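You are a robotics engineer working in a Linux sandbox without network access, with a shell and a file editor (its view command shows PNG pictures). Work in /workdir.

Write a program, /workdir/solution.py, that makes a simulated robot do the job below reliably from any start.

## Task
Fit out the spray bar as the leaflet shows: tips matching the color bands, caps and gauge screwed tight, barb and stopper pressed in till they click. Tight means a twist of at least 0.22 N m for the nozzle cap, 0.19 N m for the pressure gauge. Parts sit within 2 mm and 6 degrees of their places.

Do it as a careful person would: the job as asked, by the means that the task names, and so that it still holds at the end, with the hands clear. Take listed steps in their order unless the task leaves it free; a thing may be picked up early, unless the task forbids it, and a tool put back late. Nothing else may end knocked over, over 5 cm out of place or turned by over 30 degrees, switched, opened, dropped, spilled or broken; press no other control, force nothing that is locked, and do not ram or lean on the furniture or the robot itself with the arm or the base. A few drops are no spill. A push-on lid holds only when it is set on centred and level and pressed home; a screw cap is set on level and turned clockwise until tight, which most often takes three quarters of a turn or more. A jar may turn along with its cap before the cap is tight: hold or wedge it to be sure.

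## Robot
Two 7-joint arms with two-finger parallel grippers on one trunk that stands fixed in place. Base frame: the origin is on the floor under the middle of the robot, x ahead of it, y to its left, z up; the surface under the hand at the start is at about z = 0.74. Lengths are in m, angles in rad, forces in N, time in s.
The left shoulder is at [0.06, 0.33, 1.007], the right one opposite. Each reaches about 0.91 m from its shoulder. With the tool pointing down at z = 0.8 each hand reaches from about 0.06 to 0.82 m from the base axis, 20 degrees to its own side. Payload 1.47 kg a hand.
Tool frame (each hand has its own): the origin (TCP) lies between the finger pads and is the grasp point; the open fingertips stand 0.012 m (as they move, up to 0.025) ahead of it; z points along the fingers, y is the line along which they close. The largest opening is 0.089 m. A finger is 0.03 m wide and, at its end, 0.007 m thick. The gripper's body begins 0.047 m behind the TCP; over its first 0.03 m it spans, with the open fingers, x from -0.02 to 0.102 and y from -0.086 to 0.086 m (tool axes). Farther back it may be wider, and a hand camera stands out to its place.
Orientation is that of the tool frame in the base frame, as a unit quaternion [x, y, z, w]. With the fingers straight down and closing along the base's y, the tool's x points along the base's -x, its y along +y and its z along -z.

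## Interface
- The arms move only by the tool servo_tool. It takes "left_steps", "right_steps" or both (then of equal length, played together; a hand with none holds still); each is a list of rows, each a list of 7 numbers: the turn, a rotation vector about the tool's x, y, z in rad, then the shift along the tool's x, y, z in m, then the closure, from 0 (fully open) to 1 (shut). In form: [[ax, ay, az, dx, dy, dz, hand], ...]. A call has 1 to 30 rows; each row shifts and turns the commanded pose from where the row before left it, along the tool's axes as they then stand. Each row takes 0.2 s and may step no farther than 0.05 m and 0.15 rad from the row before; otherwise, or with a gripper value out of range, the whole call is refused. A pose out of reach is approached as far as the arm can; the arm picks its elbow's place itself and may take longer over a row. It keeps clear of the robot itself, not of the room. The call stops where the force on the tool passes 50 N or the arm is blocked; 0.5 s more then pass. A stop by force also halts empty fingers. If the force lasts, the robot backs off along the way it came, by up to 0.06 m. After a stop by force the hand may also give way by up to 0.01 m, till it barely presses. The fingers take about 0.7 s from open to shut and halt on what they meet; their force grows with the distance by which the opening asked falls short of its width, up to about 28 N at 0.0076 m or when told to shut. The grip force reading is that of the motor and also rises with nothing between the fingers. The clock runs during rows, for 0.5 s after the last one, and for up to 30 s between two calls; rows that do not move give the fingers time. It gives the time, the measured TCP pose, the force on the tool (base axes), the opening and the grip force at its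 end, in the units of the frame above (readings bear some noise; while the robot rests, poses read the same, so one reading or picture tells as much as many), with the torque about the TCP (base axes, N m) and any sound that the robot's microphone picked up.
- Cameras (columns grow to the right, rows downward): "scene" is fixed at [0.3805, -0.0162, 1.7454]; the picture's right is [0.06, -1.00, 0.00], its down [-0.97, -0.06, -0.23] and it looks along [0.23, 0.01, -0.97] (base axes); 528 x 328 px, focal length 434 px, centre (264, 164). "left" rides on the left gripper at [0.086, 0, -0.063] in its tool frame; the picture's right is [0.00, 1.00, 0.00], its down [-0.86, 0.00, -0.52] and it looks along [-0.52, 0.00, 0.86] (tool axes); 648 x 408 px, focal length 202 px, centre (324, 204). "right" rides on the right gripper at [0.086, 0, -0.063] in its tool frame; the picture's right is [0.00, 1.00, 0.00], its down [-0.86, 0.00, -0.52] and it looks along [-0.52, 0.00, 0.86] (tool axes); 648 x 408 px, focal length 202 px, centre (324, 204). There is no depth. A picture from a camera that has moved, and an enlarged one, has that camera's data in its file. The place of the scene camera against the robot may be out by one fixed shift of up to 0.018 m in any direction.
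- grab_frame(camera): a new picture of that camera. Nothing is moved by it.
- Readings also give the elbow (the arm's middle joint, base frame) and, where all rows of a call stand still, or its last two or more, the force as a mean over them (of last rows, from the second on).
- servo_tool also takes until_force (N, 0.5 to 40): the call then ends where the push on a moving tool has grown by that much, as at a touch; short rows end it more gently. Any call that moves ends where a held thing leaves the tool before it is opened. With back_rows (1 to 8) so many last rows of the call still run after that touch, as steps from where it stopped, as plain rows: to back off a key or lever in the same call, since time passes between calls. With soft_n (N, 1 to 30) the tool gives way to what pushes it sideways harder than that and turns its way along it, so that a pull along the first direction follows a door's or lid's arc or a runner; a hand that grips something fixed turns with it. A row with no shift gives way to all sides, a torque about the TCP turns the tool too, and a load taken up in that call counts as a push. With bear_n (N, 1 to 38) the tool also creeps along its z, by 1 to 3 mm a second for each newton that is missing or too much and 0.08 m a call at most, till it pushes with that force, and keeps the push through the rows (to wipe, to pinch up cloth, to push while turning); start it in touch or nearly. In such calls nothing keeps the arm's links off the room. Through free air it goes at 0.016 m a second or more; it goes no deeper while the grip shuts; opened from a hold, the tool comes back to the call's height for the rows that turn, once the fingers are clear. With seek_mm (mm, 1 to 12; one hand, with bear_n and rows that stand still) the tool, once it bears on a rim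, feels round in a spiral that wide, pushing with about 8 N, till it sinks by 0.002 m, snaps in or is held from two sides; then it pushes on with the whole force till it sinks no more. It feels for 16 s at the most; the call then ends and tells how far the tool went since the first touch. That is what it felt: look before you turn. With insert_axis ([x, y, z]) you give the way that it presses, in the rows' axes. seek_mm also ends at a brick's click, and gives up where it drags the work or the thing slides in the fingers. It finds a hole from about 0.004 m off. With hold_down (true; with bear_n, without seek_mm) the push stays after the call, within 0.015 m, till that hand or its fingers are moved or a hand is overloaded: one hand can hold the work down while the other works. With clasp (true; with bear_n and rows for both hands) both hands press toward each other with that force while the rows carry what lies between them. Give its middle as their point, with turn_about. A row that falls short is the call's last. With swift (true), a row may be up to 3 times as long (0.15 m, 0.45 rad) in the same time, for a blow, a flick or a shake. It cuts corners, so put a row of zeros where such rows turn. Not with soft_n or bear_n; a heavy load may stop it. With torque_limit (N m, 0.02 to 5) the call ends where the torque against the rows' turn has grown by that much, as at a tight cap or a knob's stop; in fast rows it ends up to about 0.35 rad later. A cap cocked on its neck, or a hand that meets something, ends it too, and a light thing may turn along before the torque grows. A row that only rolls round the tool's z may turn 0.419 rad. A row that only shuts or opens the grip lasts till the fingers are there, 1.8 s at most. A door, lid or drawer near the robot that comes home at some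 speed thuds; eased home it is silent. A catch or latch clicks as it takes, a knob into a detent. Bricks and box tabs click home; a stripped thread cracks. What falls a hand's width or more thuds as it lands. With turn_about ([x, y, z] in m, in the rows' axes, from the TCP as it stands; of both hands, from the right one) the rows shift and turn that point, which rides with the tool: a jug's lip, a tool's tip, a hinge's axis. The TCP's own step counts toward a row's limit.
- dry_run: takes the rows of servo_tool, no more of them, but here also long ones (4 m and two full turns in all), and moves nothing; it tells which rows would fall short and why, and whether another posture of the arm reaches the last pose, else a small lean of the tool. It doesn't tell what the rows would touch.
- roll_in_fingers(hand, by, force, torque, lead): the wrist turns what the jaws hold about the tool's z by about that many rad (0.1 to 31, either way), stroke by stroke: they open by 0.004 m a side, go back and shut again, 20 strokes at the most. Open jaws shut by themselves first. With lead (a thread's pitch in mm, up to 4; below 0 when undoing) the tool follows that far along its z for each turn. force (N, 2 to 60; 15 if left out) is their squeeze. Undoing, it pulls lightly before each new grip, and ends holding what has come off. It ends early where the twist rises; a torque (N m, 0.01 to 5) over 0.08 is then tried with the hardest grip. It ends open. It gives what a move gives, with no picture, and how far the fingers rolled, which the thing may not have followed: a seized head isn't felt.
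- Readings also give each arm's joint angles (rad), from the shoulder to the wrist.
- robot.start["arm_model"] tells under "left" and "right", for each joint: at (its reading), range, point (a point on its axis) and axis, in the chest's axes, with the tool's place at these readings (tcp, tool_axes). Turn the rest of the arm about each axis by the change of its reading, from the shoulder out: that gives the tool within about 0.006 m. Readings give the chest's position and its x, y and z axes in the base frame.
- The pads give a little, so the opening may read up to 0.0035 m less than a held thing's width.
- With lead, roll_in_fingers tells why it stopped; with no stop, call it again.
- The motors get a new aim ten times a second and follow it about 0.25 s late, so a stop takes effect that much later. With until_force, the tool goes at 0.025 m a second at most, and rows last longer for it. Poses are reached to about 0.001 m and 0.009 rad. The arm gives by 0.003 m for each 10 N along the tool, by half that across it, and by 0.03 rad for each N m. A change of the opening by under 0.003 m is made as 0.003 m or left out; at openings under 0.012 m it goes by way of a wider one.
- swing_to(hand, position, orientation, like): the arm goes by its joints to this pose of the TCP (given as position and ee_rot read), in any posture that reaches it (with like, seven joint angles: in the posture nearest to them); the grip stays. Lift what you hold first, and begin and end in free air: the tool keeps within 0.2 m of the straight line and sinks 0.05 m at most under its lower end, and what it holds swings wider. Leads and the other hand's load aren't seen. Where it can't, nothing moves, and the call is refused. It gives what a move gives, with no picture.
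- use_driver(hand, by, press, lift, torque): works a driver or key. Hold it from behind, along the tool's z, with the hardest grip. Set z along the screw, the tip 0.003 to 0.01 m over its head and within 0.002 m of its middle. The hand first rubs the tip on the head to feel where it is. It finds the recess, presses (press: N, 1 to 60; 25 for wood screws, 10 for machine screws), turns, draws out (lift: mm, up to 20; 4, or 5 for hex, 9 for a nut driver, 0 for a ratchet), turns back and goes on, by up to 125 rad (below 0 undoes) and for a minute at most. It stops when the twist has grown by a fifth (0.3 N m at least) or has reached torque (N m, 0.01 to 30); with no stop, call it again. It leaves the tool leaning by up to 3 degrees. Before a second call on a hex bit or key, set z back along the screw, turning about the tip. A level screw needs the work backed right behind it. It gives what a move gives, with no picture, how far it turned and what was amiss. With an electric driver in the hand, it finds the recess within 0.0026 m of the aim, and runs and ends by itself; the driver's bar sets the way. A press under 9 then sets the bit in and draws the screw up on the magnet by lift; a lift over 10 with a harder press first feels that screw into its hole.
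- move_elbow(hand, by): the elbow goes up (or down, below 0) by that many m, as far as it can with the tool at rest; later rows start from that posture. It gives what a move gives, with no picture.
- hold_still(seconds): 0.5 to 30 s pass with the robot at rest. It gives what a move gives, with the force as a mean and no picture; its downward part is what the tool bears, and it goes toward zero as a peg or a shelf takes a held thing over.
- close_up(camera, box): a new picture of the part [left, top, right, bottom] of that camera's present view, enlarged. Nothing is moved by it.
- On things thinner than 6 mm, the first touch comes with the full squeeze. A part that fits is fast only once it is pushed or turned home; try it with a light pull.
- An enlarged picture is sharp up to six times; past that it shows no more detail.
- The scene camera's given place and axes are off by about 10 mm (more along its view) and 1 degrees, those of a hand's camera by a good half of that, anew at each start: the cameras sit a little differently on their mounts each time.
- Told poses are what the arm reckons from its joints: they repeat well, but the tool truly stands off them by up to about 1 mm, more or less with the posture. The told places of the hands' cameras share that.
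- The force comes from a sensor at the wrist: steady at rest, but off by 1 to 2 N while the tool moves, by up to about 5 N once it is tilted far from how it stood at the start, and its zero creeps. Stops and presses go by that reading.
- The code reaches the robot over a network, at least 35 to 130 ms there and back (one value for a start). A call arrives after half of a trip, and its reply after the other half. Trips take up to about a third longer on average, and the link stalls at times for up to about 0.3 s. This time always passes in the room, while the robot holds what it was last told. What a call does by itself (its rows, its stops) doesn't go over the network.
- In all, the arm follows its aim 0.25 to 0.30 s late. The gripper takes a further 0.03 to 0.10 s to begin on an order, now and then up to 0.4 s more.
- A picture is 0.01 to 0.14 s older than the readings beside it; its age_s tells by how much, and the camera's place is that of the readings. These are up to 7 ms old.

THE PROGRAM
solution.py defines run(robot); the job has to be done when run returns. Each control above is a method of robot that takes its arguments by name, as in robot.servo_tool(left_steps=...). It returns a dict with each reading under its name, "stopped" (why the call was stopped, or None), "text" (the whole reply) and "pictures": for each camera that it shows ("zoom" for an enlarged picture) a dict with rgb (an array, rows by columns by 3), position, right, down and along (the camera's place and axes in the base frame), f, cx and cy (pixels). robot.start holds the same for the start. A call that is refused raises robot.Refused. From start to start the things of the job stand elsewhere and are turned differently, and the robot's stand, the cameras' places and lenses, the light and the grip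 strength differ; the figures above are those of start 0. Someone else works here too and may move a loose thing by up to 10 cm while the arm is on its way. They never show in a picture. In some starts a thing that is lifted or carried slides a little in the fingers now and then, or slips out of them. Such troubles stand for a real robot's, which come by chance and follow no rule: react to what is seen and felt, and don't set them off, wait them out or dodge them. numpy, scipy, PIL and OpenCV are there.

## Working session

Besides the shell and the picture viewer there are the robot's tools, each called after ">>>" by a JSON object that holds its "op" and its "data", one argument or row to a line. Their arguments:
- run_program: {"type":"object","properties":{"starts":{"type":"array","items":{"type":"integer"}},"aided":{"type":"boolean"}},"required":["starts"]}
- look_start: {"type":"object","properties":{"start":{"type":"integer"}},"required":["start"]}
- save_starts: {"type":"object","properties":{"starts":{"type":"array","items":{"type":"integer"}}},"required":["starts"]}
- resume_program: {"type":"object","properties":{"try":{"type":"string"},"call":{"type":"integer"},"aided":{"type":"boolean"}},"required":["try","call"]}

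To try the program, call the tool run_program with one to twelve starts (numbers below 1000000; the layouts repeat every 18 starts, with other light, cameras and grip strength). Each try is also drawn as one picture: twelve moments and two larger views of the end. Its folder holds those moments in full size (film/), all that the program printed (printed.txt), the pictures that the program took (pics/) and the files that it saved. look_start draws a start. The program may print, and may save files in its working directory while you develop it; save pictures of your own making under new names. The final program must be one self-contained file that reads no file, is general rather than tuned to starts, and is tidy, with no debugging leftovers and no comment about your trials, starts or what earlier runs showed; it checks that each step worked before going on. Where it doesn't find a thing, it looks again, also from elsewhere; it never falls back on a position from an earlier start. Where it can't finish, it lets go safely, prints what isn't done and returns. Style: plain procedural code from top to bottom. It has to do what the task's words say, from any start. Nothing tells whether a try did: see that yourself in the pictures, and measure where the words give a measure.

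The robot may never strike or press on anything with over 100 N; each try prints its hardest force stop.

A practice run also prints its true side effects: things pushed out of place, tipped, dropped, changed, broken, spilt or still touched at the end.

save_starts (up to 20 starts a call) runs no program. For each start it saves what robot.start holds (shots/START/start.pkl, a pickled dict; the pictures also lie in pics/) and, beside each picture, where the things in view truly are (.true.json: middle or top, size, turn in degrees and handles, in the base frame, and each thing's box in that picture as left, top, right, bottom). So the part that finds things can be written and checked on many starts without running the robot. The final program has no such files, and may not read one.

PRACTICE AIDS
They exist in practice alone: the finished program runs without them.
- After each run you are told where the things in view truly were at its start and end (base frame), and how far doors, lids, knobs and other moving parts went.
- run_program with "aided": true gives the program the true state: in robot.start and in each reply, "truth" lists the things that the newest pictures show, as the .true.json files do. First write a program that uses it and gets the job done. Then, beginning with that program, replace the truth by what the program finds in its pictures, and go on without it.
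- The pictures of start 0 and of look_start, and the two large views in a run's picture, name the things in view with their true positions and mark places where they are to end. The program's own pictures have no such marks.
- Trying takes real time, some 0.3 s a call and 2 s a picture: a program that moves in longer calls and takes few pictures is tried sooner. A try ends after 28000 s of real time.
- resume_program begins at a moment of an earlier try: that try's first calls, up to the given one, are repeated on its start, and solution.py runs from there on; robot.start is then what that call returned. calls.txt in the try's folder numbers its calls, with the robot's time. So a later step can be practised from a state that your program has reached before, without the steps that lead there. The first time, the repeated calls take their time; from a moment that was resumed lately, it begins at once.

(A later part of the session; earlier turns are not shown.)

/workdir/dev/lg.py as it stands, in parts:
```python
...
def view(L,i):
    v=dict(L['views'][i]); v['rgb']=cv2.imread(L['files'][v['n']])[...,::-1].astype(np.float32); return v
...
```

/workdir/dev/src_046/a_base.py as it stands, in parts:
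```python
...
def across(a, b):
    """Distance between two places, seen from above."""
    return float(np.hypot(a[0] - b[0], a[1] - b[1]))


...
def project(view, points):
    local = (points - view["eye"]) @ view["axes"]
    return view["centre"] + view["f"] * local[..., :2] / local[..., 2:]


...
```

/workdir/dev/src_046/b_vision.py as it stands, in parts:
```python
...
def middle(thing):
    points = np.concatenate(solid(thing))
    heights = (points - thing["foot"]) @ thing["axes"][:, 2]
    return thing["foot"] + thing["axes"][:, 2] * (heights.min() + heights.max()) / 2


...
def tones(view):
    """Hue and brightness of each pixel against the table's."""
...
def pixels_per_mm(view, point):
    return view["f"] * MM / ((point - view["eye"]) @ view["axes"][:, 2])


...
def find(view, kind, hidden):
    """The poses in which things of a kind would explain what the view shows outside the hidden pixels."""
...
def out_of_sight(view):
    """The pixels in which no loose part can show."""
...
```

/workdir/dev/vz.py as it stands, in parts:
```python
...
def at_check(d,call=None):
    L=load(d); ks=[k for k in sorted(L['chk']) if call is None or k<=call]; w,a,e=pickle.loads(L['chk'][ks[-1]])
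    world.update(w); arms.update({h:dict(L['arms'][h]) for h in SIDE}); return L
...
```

View /workdir/v/a.png

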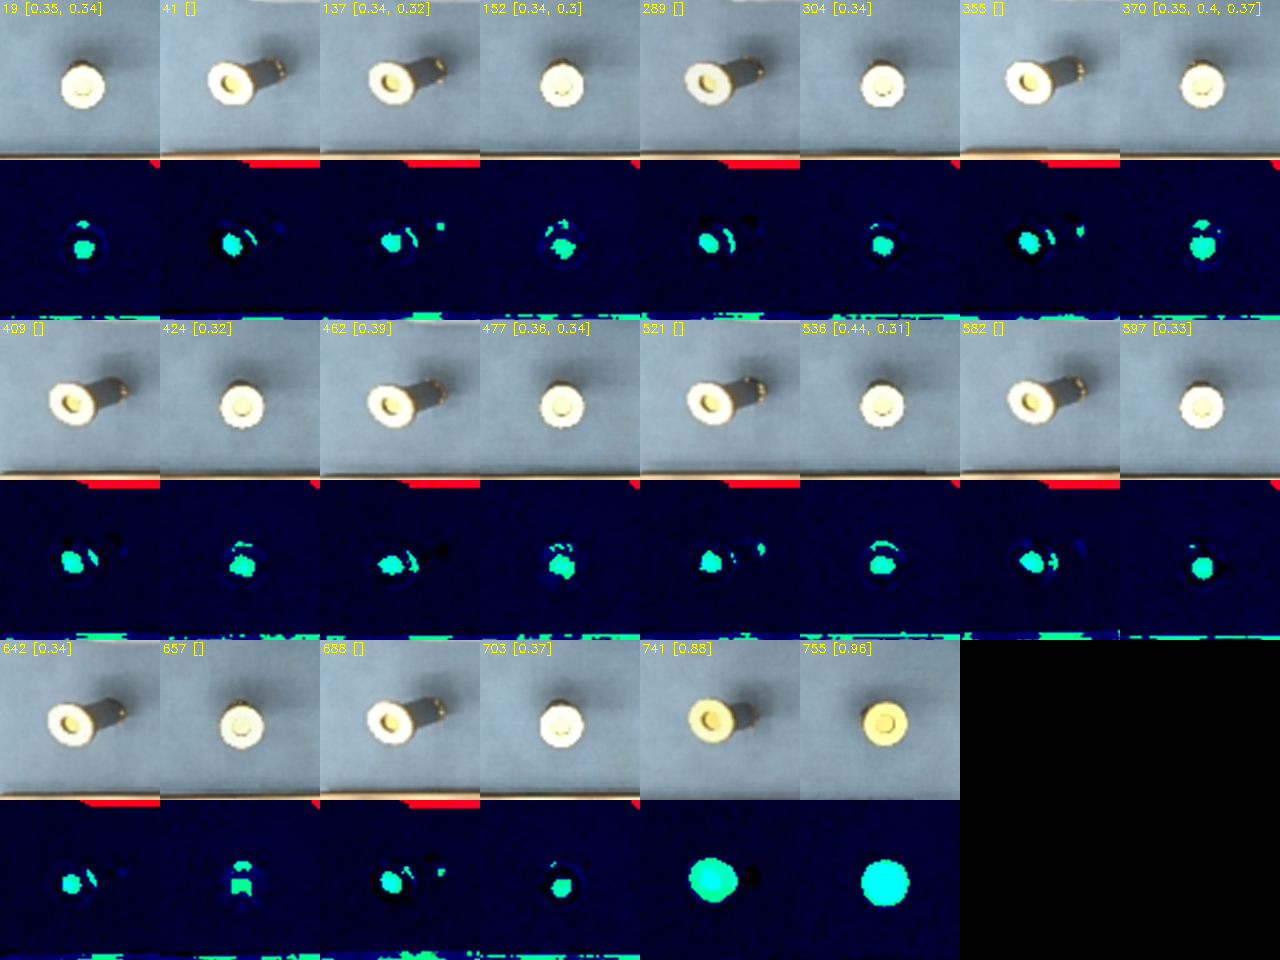

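```bash
cd /workdir; cat > /tmp/t8.py <<'E'
exec(open('/workdir/dev/vz.py').read())
L=at_check('/workdir/runs/047_start126',260)
tgt=np.array([0.6455,0.282,0.7665])
for i,v in enumerate(L['views']):
    if v['call'] in (19,41,289,657,741):
        v=view(L,i); f=max(find(v,'strainer',out_of_sight(v))+[{'foot':tgt*9,'kind':'strainer','axes':np.eye(3)}],key=lambda t:-across(middle(t),tgt))
        c=project(v,tgt).astype(int); print(v['call'],pixels_per_mm(v,tgt))
        for k in range(3): print(v['rgb'][c[1],c[0]-12:c[0]+13,k].astype(int))
        print(np.round(tones(v)[c[1],c[0]-12:c[0]+13,1],2))
E
python3 /tmp/t8.py
```

```text
19 0.9265308076799683
[148 148 150 148 159 253 255 255 255 255 253 254 254 254 252 255 250 255
 255 255 255 247 155 138 140]
[171 171 172 166 170 255 255 255 255 255 253 255 255 255 255 255 250 255
 254 255 255 253 169 158 162]
[187 187 185 172 164 241 244 247 245 237 228 226 229 228 224 218 213 230
 241 244 238 229 159 165 175]
[ 0.01  0.   -0.01 -0.05 -0.11 -0.13 -0.12 -0.12 -0.13 -0.19 -0.3  -0.33
 -0.32 -0.31 -0.3  -0.38 -0.28 -0.26 -0.16 -0.13 -0.16 -0.17 -0.13 -0.05
 -0.01]
41 0.9635548774186036
[164 164 162 183 253 254 254 255 255 157 142 248 255 255 254 252 252 255
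 254 255 255 249 157 108 101]
[187 186 180 196 255 255 253 255 251 140 121 233 255 255 253 251 252 255
 254 254 255 238 144  99  98]
[201 199 191 200 255 253 252 251 239 107  59 150 169 166 165 173 199 233
 247 250 249 217 114  73  86]
[ 0.01  0.01 -0.01 -0.04 -0.06 -0.06 -0.06 -0.08 -0.12 -0.28 -0.56 -0.55
 -0.65 -0.66 -0.62 -0.46 -0.32 -0.21 -0.11 -0.08 -0.09 -0.15 -0.25 -0.29
 -0.18]
289 0.9692939841290803
[152 151 171 230 243 244 246 228 127 133 231 248 245 240 236 243 245 243
 243 247 223 140  97  89  80]
[170 164 178 233 244 243 243 220 113 118 220 242 240 237 235 243 245 244
 242 242 214 126  87  87  85]
[180 167 172 222 233 231 224 188  69  61 150 161 155 155 165 196 220 230
 228 217 175  87  60  78  86]
[-0.01 -0.04 -0.09 -0.1  -0.1  -0.11 -0.14 -0.22 -0.42 -0.56 -0.46 -0.45
 -0.47 -0.45 -0.38 -0.26 -0.17 -0.12 -0.12 -0.17 -0.25 -0.37 -0.35 -0.17
 -0.05]
657 0.9282093367983784
[138 140 143 149 184 248 249 250 250 235 245 248 245 243 246 249 242 248
 246 246 250 222 151 137 134]
[161 162 162 158 184 246 251 252 252 237 248 251 250 249 251 252 247 253
 250 250 250 222 158 153 155]
[176 175 171 159 175 230 235 233 221 192 195 203 207 207 209 209 206 224
 234 235 229 199 149 160 167]
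[ 0.   -0.01 -0.03 -0.07 -0.13 -0.14 -0.15 -0.17 -0.21 -0.27 -0.3  -0.29
 -0.27 -0.26 -0.26 -0.26 -0.25 -0.2  -0.15 -0.15 -0.16 -0.17 -0.13 -0.05
 -0.01]
741 0.9950049455985192
[150 150 163 216 246 251 253 254 216 144 213 252 251 248 248 248 251 255
 252 254 255 230 140  84  78]
[173 169 178 224 248 252 250 245 199 124 193 235 236 232 232 235 244 252
 252 252 247 216 128  79  81]
[187 178 171 193 197 194 191 183 130  43 100 133 129 124 127 138 159 180
 187 188 181 149  77  58  80]
[ 0.01 -0.02 -0.1  -0.21 -0.28 -0.31 -0.32 -0.36 -0.49 -0.79 -0.72 -0.63
 -0.64 -0.65 -0.63 -0.57 -0.48 -0.4  -0.36 -0.35 -0.37 -0.42 -0.48 -0.33
 -0.1 ]
```

```bash
cd /workdir && wc -l dev/src/*.py && diff -r dev/src dev/src_046 && cat dev/sub.py && cat dev/fin.py && cat dev/mk.sh && cat /tmp/t7.py
```

```text
   484 dev/src/a_base.py
   572 dev/src/b_vision.py
   312 dev/src/c_plan.py
    97 dev/src/d_look.py
   700 dev/src/e_job.py
    42 dev/src/z_log.py
  2207 total
def sub(f,a,b,n=1):
    p='/workdir/dev/src/'+f; s=open(p).read(); assert s.count(a)==n,(f,a,s.count(a)); open(p,'w').write(s.replace(a,b))
import ast,re,sys
src=''.join(open('/workdir/dev/src/%s.py'%f).read() for f in ('a_base','b_vision','c_plan','d_look','e_job'))
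out=''.join(l for l in src.splitlines(True) if not re.match(r'\s*(note|checkpoint)\(',l))
ast.parse(out); assert 'note(' not in out and 'checkpoint' not in out
open(sys.argv[1] if len(sys.argv)>1 else '/workdir/solution.py','w').write(out)
print(len(out.splitlines()),'lines;',sum(len(l)>120 for l in out.splitlines()),'over 120')
#!/bin/bash
cd /workdir; cat dev/src/a_base.py dev/src/b_vision.py dev/src/c_plan.py dev/src/d_look.py dev/src/e_job.py "$@" dev/src/z_log.py > solution.py && python3 -c "import ast;ast.parse(open('/workdir/solution.py').read())"
exec(open('/workdir/dev/vz.py').read())
L=at_check('/workdir/runs/047_start126',260)
tgt=np.array([0.6455,0.282,0.76]); ims=[]
idx=[i for i,v in enumerate(L['views']) if 'survey' in v['stack'] and v['call']<780]
print([(p['kind'],np.round(middle(p)[:2]*1e3).tolist(),round(p['agreed'],2)) for p in world['parts'] if across(middle(p),tgt)<0.08])
for i in idx:
    v=view(L,i)
    if not in_picture(v,project(v,tgt),20): continue
    f=[t for t in find(v,'strainer',out_of_sight(v)) if across(middle(t),tgt)<0.02]
    c=crop(v,tgt,35,160); h=crop(v,tgt,35,160,np.dstack([grey(likeness(v,'yellow'),-1,1),grey(likeness(v,'yellow'),-0.01,0.01),out_of_sight(v).astype(np.uint8)*255]))
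    cv2.putText(c,'%d %s'%(v['call'],[round(t['match'],2) for t in f]),(2,12),0,0.4,(0,255,255),1)
    ims.append(np.vstack([c,h]))
sheet(ims[:24],8)
```

```bash
cd /workdir && cat dev/src/a_base.py
```

```text
"""Fit out the spray bar: strainers, gaskets, tips, caps, gauge, then barb and stopper.

Every part is found and measured with the hand cameras.  The bar may stand beyond the reach of an
upright tool, so the hands work leaning outward, camera on top, and hold the parts at that slant.
A tool pose is a place, a heading (where the camera side points) and a lean; the jaws close level.
Lengths are in metres and angles in radians, except where a name or a comment says mm.
"""
import cv2
import numpy as np
from scipy.ndimage import gaussian_filter1d, map_coordinates, maximum_filter1d
from scipy.optimize import linear_sum_assignment
from scipy.spatial.transform import Rotation

MM = 0.001
DEG = np.pi / 180
UP = np.array([0.0, 0.0, 1.0])
TABLE = 0.74
TRAVEL_Z = 0.91
SIDE = {"left": 1, "right": -1}
OTHER = {"left": "right", "right": "left"}
FULL_OPEN = 0.0888
CAMERA_PLACE = np.array([0.086, 0.0, -0.063])
CAMERA_AXES = np.array([[0.0, -0.856, -0.517], [1.0, 0.0, 0.0], [0.0, -0.517, 0.856]])

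arms = {}       # per hand: commanded pose, jaw closure, camera calibration
world = {}      # the robot, its last readings, and what has been seen of the table


class Trouble(Exception):
    """A step did not work out; the text says how."""


MISHAPS = (Trouble, ValueError, cv2.error)      # the last two come from pictures that make no sense


# ---------------------------------------------------------------- geometry

def unit(v):
    return v / np.linalg.norm(v, axis=-1, keepdims=True)


def level(heading):
    return np.array([np.cos(heading), np.sin(heading), 0.0])


def wrap(angle):
    return (angle + np.pi) % (2 * np.pi) - np.pi


def across(a, b):
    """Distance between two places, seen from above."""
    return float(np.hypot(a[0] - b[0], a[1] - b[1]))


def tool_axes(heading, lean):
    x = np.cos(lean) * level(heading) + np.sin(lean) * UP
    z = np.sin(lean) * level(heading) - np.cos(lean) * UP
    return np.column_stack([x, np.cross(z, x), z])


def shoulder(hand):
    return np.array([0.06, 0.33 * SIDE[hand], 1.007])


def outward(hand, place):
    """Heading from the shoulder to a place."""
    way = place - shoulder(hand)
    return float(np.arctan2(way[1], way[0]))


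def fingertip(gap):
    """How far the fingertips stand ahead of the TCP; they swing on links of 55 mm."""
    return np.sqrt(0.055 ** 2 - (gap / 2 - 0.009) ** 2) - 0.0299


# ---------------------------------------------------------------- motion

def ask(control, **arguments):
    try:
        reply = getattr(world["robot"], control)(**arguments)
    except world["robot"].Refused as refusal:
        raise Trouble("%s was refused: %s" % (control, refusal)) from refusal
    if "left_position" in reply:
        world["readings"] = reply
        world["heard"] += reply.get("heard") or ""
    return reply


def reading(hand, name):
    return np.array(world["readings"][hand + "_" + name])


def tool_pose(hand):
    place = reading(hand, "position") - UP * arms[hand]["height error"]
    return place, Rotation.from_quat(reading(hand, "ee_rot")).as_matrix()


def opening(hand):
    return float(reading(hand, "gripper_width"))


def take_stock(hand):
    """Take the measured pose as the one that the tool is aimed at."""
    arm = arms[hand]
    arm["place"], arm["axes"] = tool_pose(hand)
    x, y, z = arm["axes"].T
    heading = arm["aim"][1] + wrap(np.arctan2(y[0], -y[1]) - arm["aim"][1])
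    arm["aim"] = arm["place"], heading, float(np.arctan2(x[2], -z[2]))


def leg(start, end, stride=0.035, turn=0.12):
    """Poses along a straight way between two poses, eased at both ends."""
    span = max(np.linalg.norm(end[0] - start[0]) / stride, np.hypot(end[1] - start[1], end[2] - start[2]) / turn)
    count = max(1, int(np.ceil(span)))
    pace = np.ones(count) if count < 2 else np.r_[0.5, np.ones(count - 1), 0.5]
    return [tuple(a + share * (b - a) for a, b in zip(start, end)) for share in np.cumsum(pace) / pace.sum()]


def aim(hand):
    return arms[hand]["aim"]


def rows_for(hand, poses):
    place, axes = arms[hand]["place"], arms[hand]["axes"]
    rows = []
    for next_place, heading, lean in poses:
        next_axes = tool_axes(heading, lean)
        turn = Rotation.from_matrix(axes.T @ next_axes).as_rotvec()
        rows.append(np.r_[turn, axes.T @ (next_place - place), arms[hand]["closure"]].tolist())
        place, axes = next_place, next_axes
    return rows


def follow(hand, poses, free=True, **options):
    """Play the poses; returns why the robot stopped short, or None.

    Rows are steps from the robot's own aim, which is not told.  While the tool is free, each
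    measured pose improves the estimate of it.
    """
    arm = arms[hand]
    for first in range(0, len(poses), 30):
        batch = poses[first:first + 30]
        reply = ask("servo_tool", **{hand + "_steps": rows_for(hand, batch)}, **options)
        place, axes = batch[-1][0], tool_axes(*batch[-1][1:])
        trust = free * min(1.0, 0.4 + len(batch) / 25)
        measured, measured_axes = tool_pose(hand)
        turn = Rotation.from_matrix(axes.T @ measured_axes).as_rotvec()
        arm.update(aim=batch[-1], place=place + trust * (measured - place),
                   axes=axes @ Rotation.from_rotvec(0.4 * free * turn).as_matrix())
        if reply["stopped"]:
            take_stock(hand)
            return reply["stopped"]
    return None


def off_pose(hand):
    """Whether the tool stands clearly off its aim."""
    place, axes = tool_pose(hand)
    turn = Rotation.from_matrix(axes.T @ tool_axes(*aim(hand)[1:])).magnitude()
    return np.linalg.norm(place - aim(hand)[0]) > 5 * MM or turn > 2 * DEG


def wrist_places(hand, places, axes):
    """Where the wrist's middle is for these tool poses."""
    along = axes[..., 2]
    flange = places - 0.247 * along
    back = shoulder(hand) - flange
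    return flange + 0.076 * unit(back - along * (back * along).sum(-1, keepdims=True))


def stretch(hand, places, axes):
    """Distance from shoulder to wrist; the arm is straight at 0.649."""
    return np.linalg.norm(wrist_places(hand, places, axes) - shoulder(hand), axis=-1)


def within_reach(hand, pose):
    """The pose, moved toward the shoulder or away from it till the arm is neither straight nor folded up."""
    place, heading, lean = pose
    while stretch(hand, place, tool_axes(heading, lean)) > 0.638:
        place = place - 0.003 * level(outward(hand, place))
    while stretch(hand, place, tool_axes(heading, lean)) < 0.24:
        place = place + 0.003 * level(outward(hand, place))
    return place, heading, lean


def unwound(hand, pose):
    """The same pose with its heading counted so that the wrist is twisted least."""
    straight = outward(hand, pose[0])
    return pose[0], straight + wrap(pose[1] - straight), pose[2]


def raised(pose, by):
    return pose[0] + UP * by, pose[1], pose[2]


def orbit(pose, centre, by):
    """The pose turned about an upright line."""
    return centre + Rotation.from_rotvec(UP * by).apply(pose[0] - centre), pose[1] + by, pose[2]


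def twisted(hand):
    """Whether the arm has wound itself out of its plain posture."""
    joints = reading(hand, "joint angles")
    return (np.abs(joints[[2, 4]]) > 1.3).any() or joints[5] < -0.2 or abs(reading(hand, "elbow")[1]) > 0.45


def in_steps(hand, poses):
    """The way from the present aim through some poses, in steps that the arm can take."""
    way = []
    for a, b in zip([aim(hand)] + poses, poses):
        too_far = np.linalg.norm(a[0] - b[0]) > 0.04 or np.ptp([a[1:], b[1:]], 0).max() > 0.1
        way += leg(a, b, 0.025) if too_far else [b]
    return way


def in_reach(hand, poses, further):
    """Whether the arm, going on from its present posture, gets through the poses and then the further ones."""
    way = in_steps(hand, poses)
    every = int(np.ceil(len(way) / (30 - len(further))))
    reply = ask("dry_run", **{hand + "_steps": rows_for(hand, way[::-every][::-1] + list(further))})
    note("DRY", len(way), len(further), reply["text"][:150], reading(hand, "joint angles")) if "every row is in reach" not in reply["text"] else None
    return "every row is in reach" in reply["text"]


def go_along(hand, poses):
    """Move through poses in free air; returns whether the tool has reached the last."""
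    stopped = follow(hand, in_steps(hand, poses))
    if stopped:
        raise Trouble("the %s arm stopped on its way: %s" % (hand, stopped))
    arrived = not off_pose(hand)
    if not arrived:
        note("SHORT", (tool_pose(hand)[0] - aim(hand)[0]) / MM, reading(hand, "joint angles"))
        take_stock(hand)
    return arrived


def high_way(hand, end):
    """Poses straight up and then across, above everything."""
    top = raised(aim(hand), max(0, TRAVEL_Z - aim(hand)[0][2]))
    return [top] + [within_reach(hand, step) for step in leg(top, end, 0.03, 0.095)[:-1]] + [end]


def gate(hand, pose):
    """A pose near the given one that is high and open enough for the arm to swing by its joints."""
    place, heading, lean = pose
    farther = 0.35 * max(0, np.sin(lean) - 0.5)
    distance = np.clip(across(place, shoulder(hand)), 0.42, 0.54) + farther
    x, y, _ = shoulder(hand) + level(outward(hand, place)) * distance
    high = np.array([x, np.clip(y, -0.38, 0.38), max(1.0 - farther / 3, place[2])])
    return within_reach(hand, (high, heading, max(0, lean)))


def swing(hand, pose):
    """Swing the arm into its plain posture, elbow up, at that pose; returns whether it found a way."""
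    place, heading, lean = pose
    bearing = outward(hand, place)
    plain = [-SIDE[hand] * bearing, 0.1, 0.0, 1.8, 0.0, 1.0, SIDE[hand] * (heading - bearing)]
    try:
        ask("swing_to", hand=hand, position=place.tolist(), like=plain,
            orientation=Rotation.from_matrix(tool_axes(heading, lean)).as_quat().tolist())
    except Trouble:
        note("REFUSED", reading(hand, "joint angles"))
        return False
    arms[hand]["aim"] = pose
    take_stock(hand)
    return True


def swing_toward(hand, pose):
    """Rise and swing over to the neighbourhood of a pose; a badly wound arm goes by way of other poses."""
    place, heading, lean = aim(hand)
    others = [(np.array([x, y * SIDE[hand], z]), 0.0, 10 * DEG)
              for x, y, z in ((0.58, 0.3, 1.03), (0.58, 0.05, 1.03), (0.45, 0.2, 1.12), (0.62, 0.2, 1.12))]
    for turn in ((heading, lean), (outward(hand, place), 50 * DEG), (heading, 30 * DEG), (heading, 0.0)):
        go_along(hand, high_way(hand, gate(hand, (place, *turn))))
        note("gate", np.degrees(turn), reading(hand, "joint angles")) if twisted(hand) else None
        if swing(hand, gate(hand, pose)):
            return
        if any(swing(hand, other) for other in [aim(hand)] + others):
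            swing(hand, gate(hand, pose))
            return


def travel(hand, pose, further=()):
    """Go to a pose or to the place over it, in a posture from which the further poses are in reach as well."""
    end = unwound(hand, raised(pose, max(0, TRAVEL_Z - pose[0][2])))
    for attempt in range(3):
        far = across(aim(hand)[0], end[0]) > 0.2
        if attempt or twisted(hand) or far or not in_reach(hand, high_way(hand, end), further):
            swing_toward(hand, end)
        if go_along(hand, high_way(hand, end)):
            return
    raise Trouble("the %s arm does not reach its pose" % hand)


def creep(hand, place, force=5.0, slow=4 * MM):
    """Move straight to a place, the last bit slowly, and stop at a touch; returns whether one came."""
    start, (_, heading, lean) = arms[hand]["place"], aim(hand)
    length = np.linalg.norm(place - start) + 1e-9
    way, fast = (place - start) / length, max(0, length - slow)
    marks = np.r_[np.linspace(0, fast, int(np.ceil(fast / (5 * MM))) + 1)[1:],
                  np.linspace(fast, length, int(np.ceil((length - fast) / MM)) + 1)[1:]]
    stopped = follow(hand, [(start + way * mark, heading, lean) for mark in marks], free=force < 6, until_force=force)
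    if stopped and "force" not in stopped:
        raise Trouble("the %s arm stopped on its way: %s" % (hand, stopped))
    if stopped:
        reached = start + way * ((tool_pose(hand)[0] - start) @ way)
        arms[hand].update(place=reached, axes=tool_axes(heading, lean), aim=(reached, heading, lean))
    return bool(stopped)


def move_upright(hand, height, force=5.0, slow=4 * MM):
    return creep(hand, np.r_[aim(hand)[0][:2], height], force, slow)


def press(hand, force, seconds, **options):
    """Press straight down with that force and ease off again; returns the height reached under the load."""
    heading, lean = aim(hand)[1:]
    heights = []
    for push, time, ways in ((force, seconds, options), (2.0, 0.8 + force / 30, {"soft_n": 3.0})):
        rows = [[0.0] * 6 + [arms[hand]["closure"]]] * round(time / 0.2)
        down = -tool_pose(hand)[1][2]
        ask("servo_tool", **{hand + "_steps": rows}, bear_n=push, insert_axis=down.tolist(), **ways)
        heights.append(tool_pose(hand)[0][2])
        note("bear", push, ways, (tool_pose(hand)[0] - aim(hand)[0]) / MM, reading(hand, "wrist_force"), opening(hand) / MM, world["readings"].get("heard") or "", (world["readings"]["stopped"] or "")[:90])
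    take_stock(hand)
    arms[hand]["aim"] = aim(hand)[0], heading, lean
    return heights[0]


def glide(hand, *poses, stride=0.01):
    """Move through some poses in free air."""
    stopped = follow(hand, [step for a, b in zip((aim(hand),) + poses, poses) for step in leg(a, b, stride)])
    if stopped:
        raise Trouble("the %s arm stopped on its way: %s" % (hand, stopped))


def settle(hand, pose, within=0.4 * MM, tries=4):
    """Go to a pose close by, and nudge the tool till it reads that near it."""
    place, heading, lean = pose
    for attempt in range(tries):
        nudge = 0.25 * DEG * np.array([np.cos(2.4 * attempt), np.sin(2.4 * attempt)]) * (attempt > 0)
        glide(hand, (place, heading + nudge[0], lean + nudge[1]))
        miss = place - tool_pose(hand)[0]
        if np.hypot(*miss[:2]) < within * (1 + attempt / tries) and abs(miss[2]) < 2.5 * within:
            return
    if off_pose(hand):
        raise Trouble("the %s arm does not reach its pose" % hand)


def set_jaws(hand, gap):
    """Open or shut the jaws to that gap; returns the opening reached."""
    arms[hand]["closure"] = float(np.clip(1 - gap / FULL_OPEN, 0, 1))
    ask("servo_tool", **{hand + "_steps": [[0.0] * 6 + [arms[hand]["closure"]]]})
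    return opening(hand)


def park(hand):
    travel(hand, (np.array([0.42, 0.50 * SIDE[hand], 1.0]), 20 * DEG * SIDE[hand], 10 * DEG))


# ---------------------------------------------------------------- pictures

def take_view(hand, box):
    """An enlarged picture from a hand camera, with the camera's calibrated pose."""
    picture = ask("close_up", camera=hand, box=[int(round(side)) for side in box])["pictures"]["zoom"]
    place, axes = tool_pose(hand)
    arm = arms[hand]
    return {"rgb": picture["rgb"].astype(np.float32), "f": picture["f"],
            "centre": np.array([picture["cx"], picture["cy"]]), "hand": hand,
            "eye": place + axes @ arm["eye"], "axes": axes @ arm["eye_axes"],
            "tool": (place, axes), "opening": opening(hand)}


def project(view, points):
    local = (points - view["eye"]) @ view["axes"]
    return view["centre"] + view["f"] * local[..., :2] / local[..., 2:]


def on_plane(view, pixels, height):
    """Where the sight lines through these pixels meet a level plane."""
    flat = (np.asarray(pixels, float) - view["centre"]) / view["f"]
    rays = np.concatenate([flat, np.ones_like(flat[..., :1])], -1) @ view["axes"].T
    return view["eye"] + rays * (height - view["eye"][2]) / np.minimum(rays[..., 2:], -1e-3)


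def view_of(hand, point, zoom):
    """A picture enlarged around a point of the room."""
    place, axes = tool_pose(hand)
    lens = arms[hand]["lens"]
    local = ((point - place) @ axes - arms[hand]["eye"]) @ arms[hand]["eye_axes"]
    half = lens["size"] / 2 / zoom
    pixel = np.clip(lens["centre"] + lens["f"] * local[:2] / local[2], half, lens["size"] - half)
    return take_view(hand, np.r_[pixel - half, pixel + half])


def sample(image, pixels):
    return map_coordinates(image, [pixels[..., 1] - 0.5, pixels[..., 0] - 0.5], order=1, mode="nearest")


def in_picture(view, pixels, border):
    return ((pixels > border) & (pixels < np.array(view["rgb"].shape[1::-1]) - border)).all(-1)


def find_edges(image, pixels, normals, reach):
    """Along each normal, the offset and the steepness of the image's steepest fall."""
    offsets = np.arange(-reach - 3, reach + 3.01, 0.5)
    profiles = sample(image, pixels[:, None] + offsets[:, None] * normals[:, None])
    fall = -2 * gaussian_filter1d(profiles, 2.0, axis=1, order=1)[:, 5:-5]
    best = fall[:, 1:-1].argmax(1) + 1
    before, peak, after = (fall[np.arange(len(best)), best + k] for k in (-1, 0, 1))
    fine = np.clip(0.5 * (before - after) / np.minimum(before - 2 * peak + after, -1e-9), -1, 1)
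    return offsets[5:-5][best] + 0.5 * fine, peak * ((peak >= before) & (peak >= after))


def edge_equations(view, image, points, normals, pivot, reach, least):
    """How a shift and a turn about the pivot move an outline toward the picture's edges.

    Returns one row of six factors (pixels per metre and per radian) and one miss in pixels for
    each outline point that has an edge within reach.
    """
    pixels = project(view, points)
    misses, steepness = find_edges(image, pixels, normals, reach)
    local = (points - view["eye"]) @ view["axes"]
    pull = np.column_stack([normals, -(normals * local[:, :2]).sum(1) / local[:, 2]])
    pull = (pull * view["f"] / local[:, 2:]) @ view["axes"].T
    good = (steepness > least) & in_picture(view, pixels, 4)
    return np.column_stack([pull, np.cross(points - pivot, pull)])[good], misses[good]


def robust_step(rows, misses, prior_rows, prior_misses, scale):
    """Least squares that lets stray edges go; the prior rows come in units of their spread."""
    step = np.zeros(rows.shape[1])
    for spread in (4 * scale, 2 * scale, scale, scale, scale):
        weights = 1 / (1 + ((misses - rows @ step) / spread) ** 2)
        step = np.linalg.solve((rows.T * weights) @ rows + prior_rows.T @ prior_rows,
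                               (rows.T * weights) @ misses + prior_rows.T @ prior_misses)
    return step


# ---------------------------------------------------------------- camera calibration

def finger_outline(view):
    """Points on the finger edges that a hand's camera sees, and their normals in the picture."""
    face, tip = view["opening"] / 2, fingertip(view["opening"])
    lines = []
    for side in (-1, 1):
        lines += [((x, side * face, tip - 0.75 * MM), (1, 0, 0), (0, -side, 0))
                  for x in np.linspace(-10, 10, 14) * MM]
        lines += [((-14.7 * MM, side * face, tip - back), (0, 0, 1), (0, -side, 0))
                  for back in np.linspace(5, 32, 18) * MM]
        lines += [((14.8 * MM, side * (face + out), tip - 0.9 * MM), (0, 1, 0), (0, 0, 1))
                  for out in np.linspace(2.5, 5.2, 6) * MM]
        lines += [((15.7 * MM, side * (face + 6.8 * MM), tip - back), (0, 0, 1), (0, side, 0))
                  for back in np.linspace(5, 18, 12) * MM if face > 30 * MM]
    points, tangents, outwards = (np.array(column, float) for column in zip(*lines))
    pixels = project(view, points)
    along = project(view, points + 0.1 * MM * tangents) - pixels
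    normals = unit(np.column_stack([along[:, 1], -along[:, 0]]))
    side = np.sign(((project(view, points + 0.1 * MM * outwards) - pixels) * normals).sum(1))
    return points, normals * side[:, None]


def calibrate(hand):
    """Find how the camera sits on the hand from its view of the hand's own fingers."""
    views = []
    for gap, boxes in ((0.02, [(243, 204, 405, 306)]), (FULL_OPEN, [(170, 220, 332, 322), (316, 220, 478, 322)])):
        set_jaws(hand, gap)
        views += [take_view(hand, box) for box in boxes]
    eye, axes = CAMERA_PLACE, unit(CAMERA_AXES.T).T
    pivot = np.array([0.0, 0.0, 0.015])
    for reach in (70, 50, 30, 16, 8, 4, 3, 3):
        found = []
        for view in views:
            view = dict(view, eye=eye, axes=axes)
            darkness = -view["rgb"][..., 2] / np.percentile(view["rgb"][..., 2], 75)
            found.append(edge_equations(view, darkness, *finger_outline(view), pivot, reach, 0.06))
        rows, misses = (np.concatenate(column) for column in zip(*found))
        steady = np.diag([1 / 0.01] * 3 + [1 / (0.1 * DEG if reach > 20 else 2 * DEG)] * 3) * max(1, reach / 4)
        step = robust_step(rows, misses, steady, np.zeros(6), max(0.4, reach / 12))
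        back = Rotation.from_rotvec(-step[3:]).as_matrix()
        eye, axes = pivot + back @ (eye - pivot - step[:3]), back @ axes
    arms[hand].update(eye=eye, eye_axes=axes)
    return np.sum(np.abs(misses) < 1.5) > 100
```

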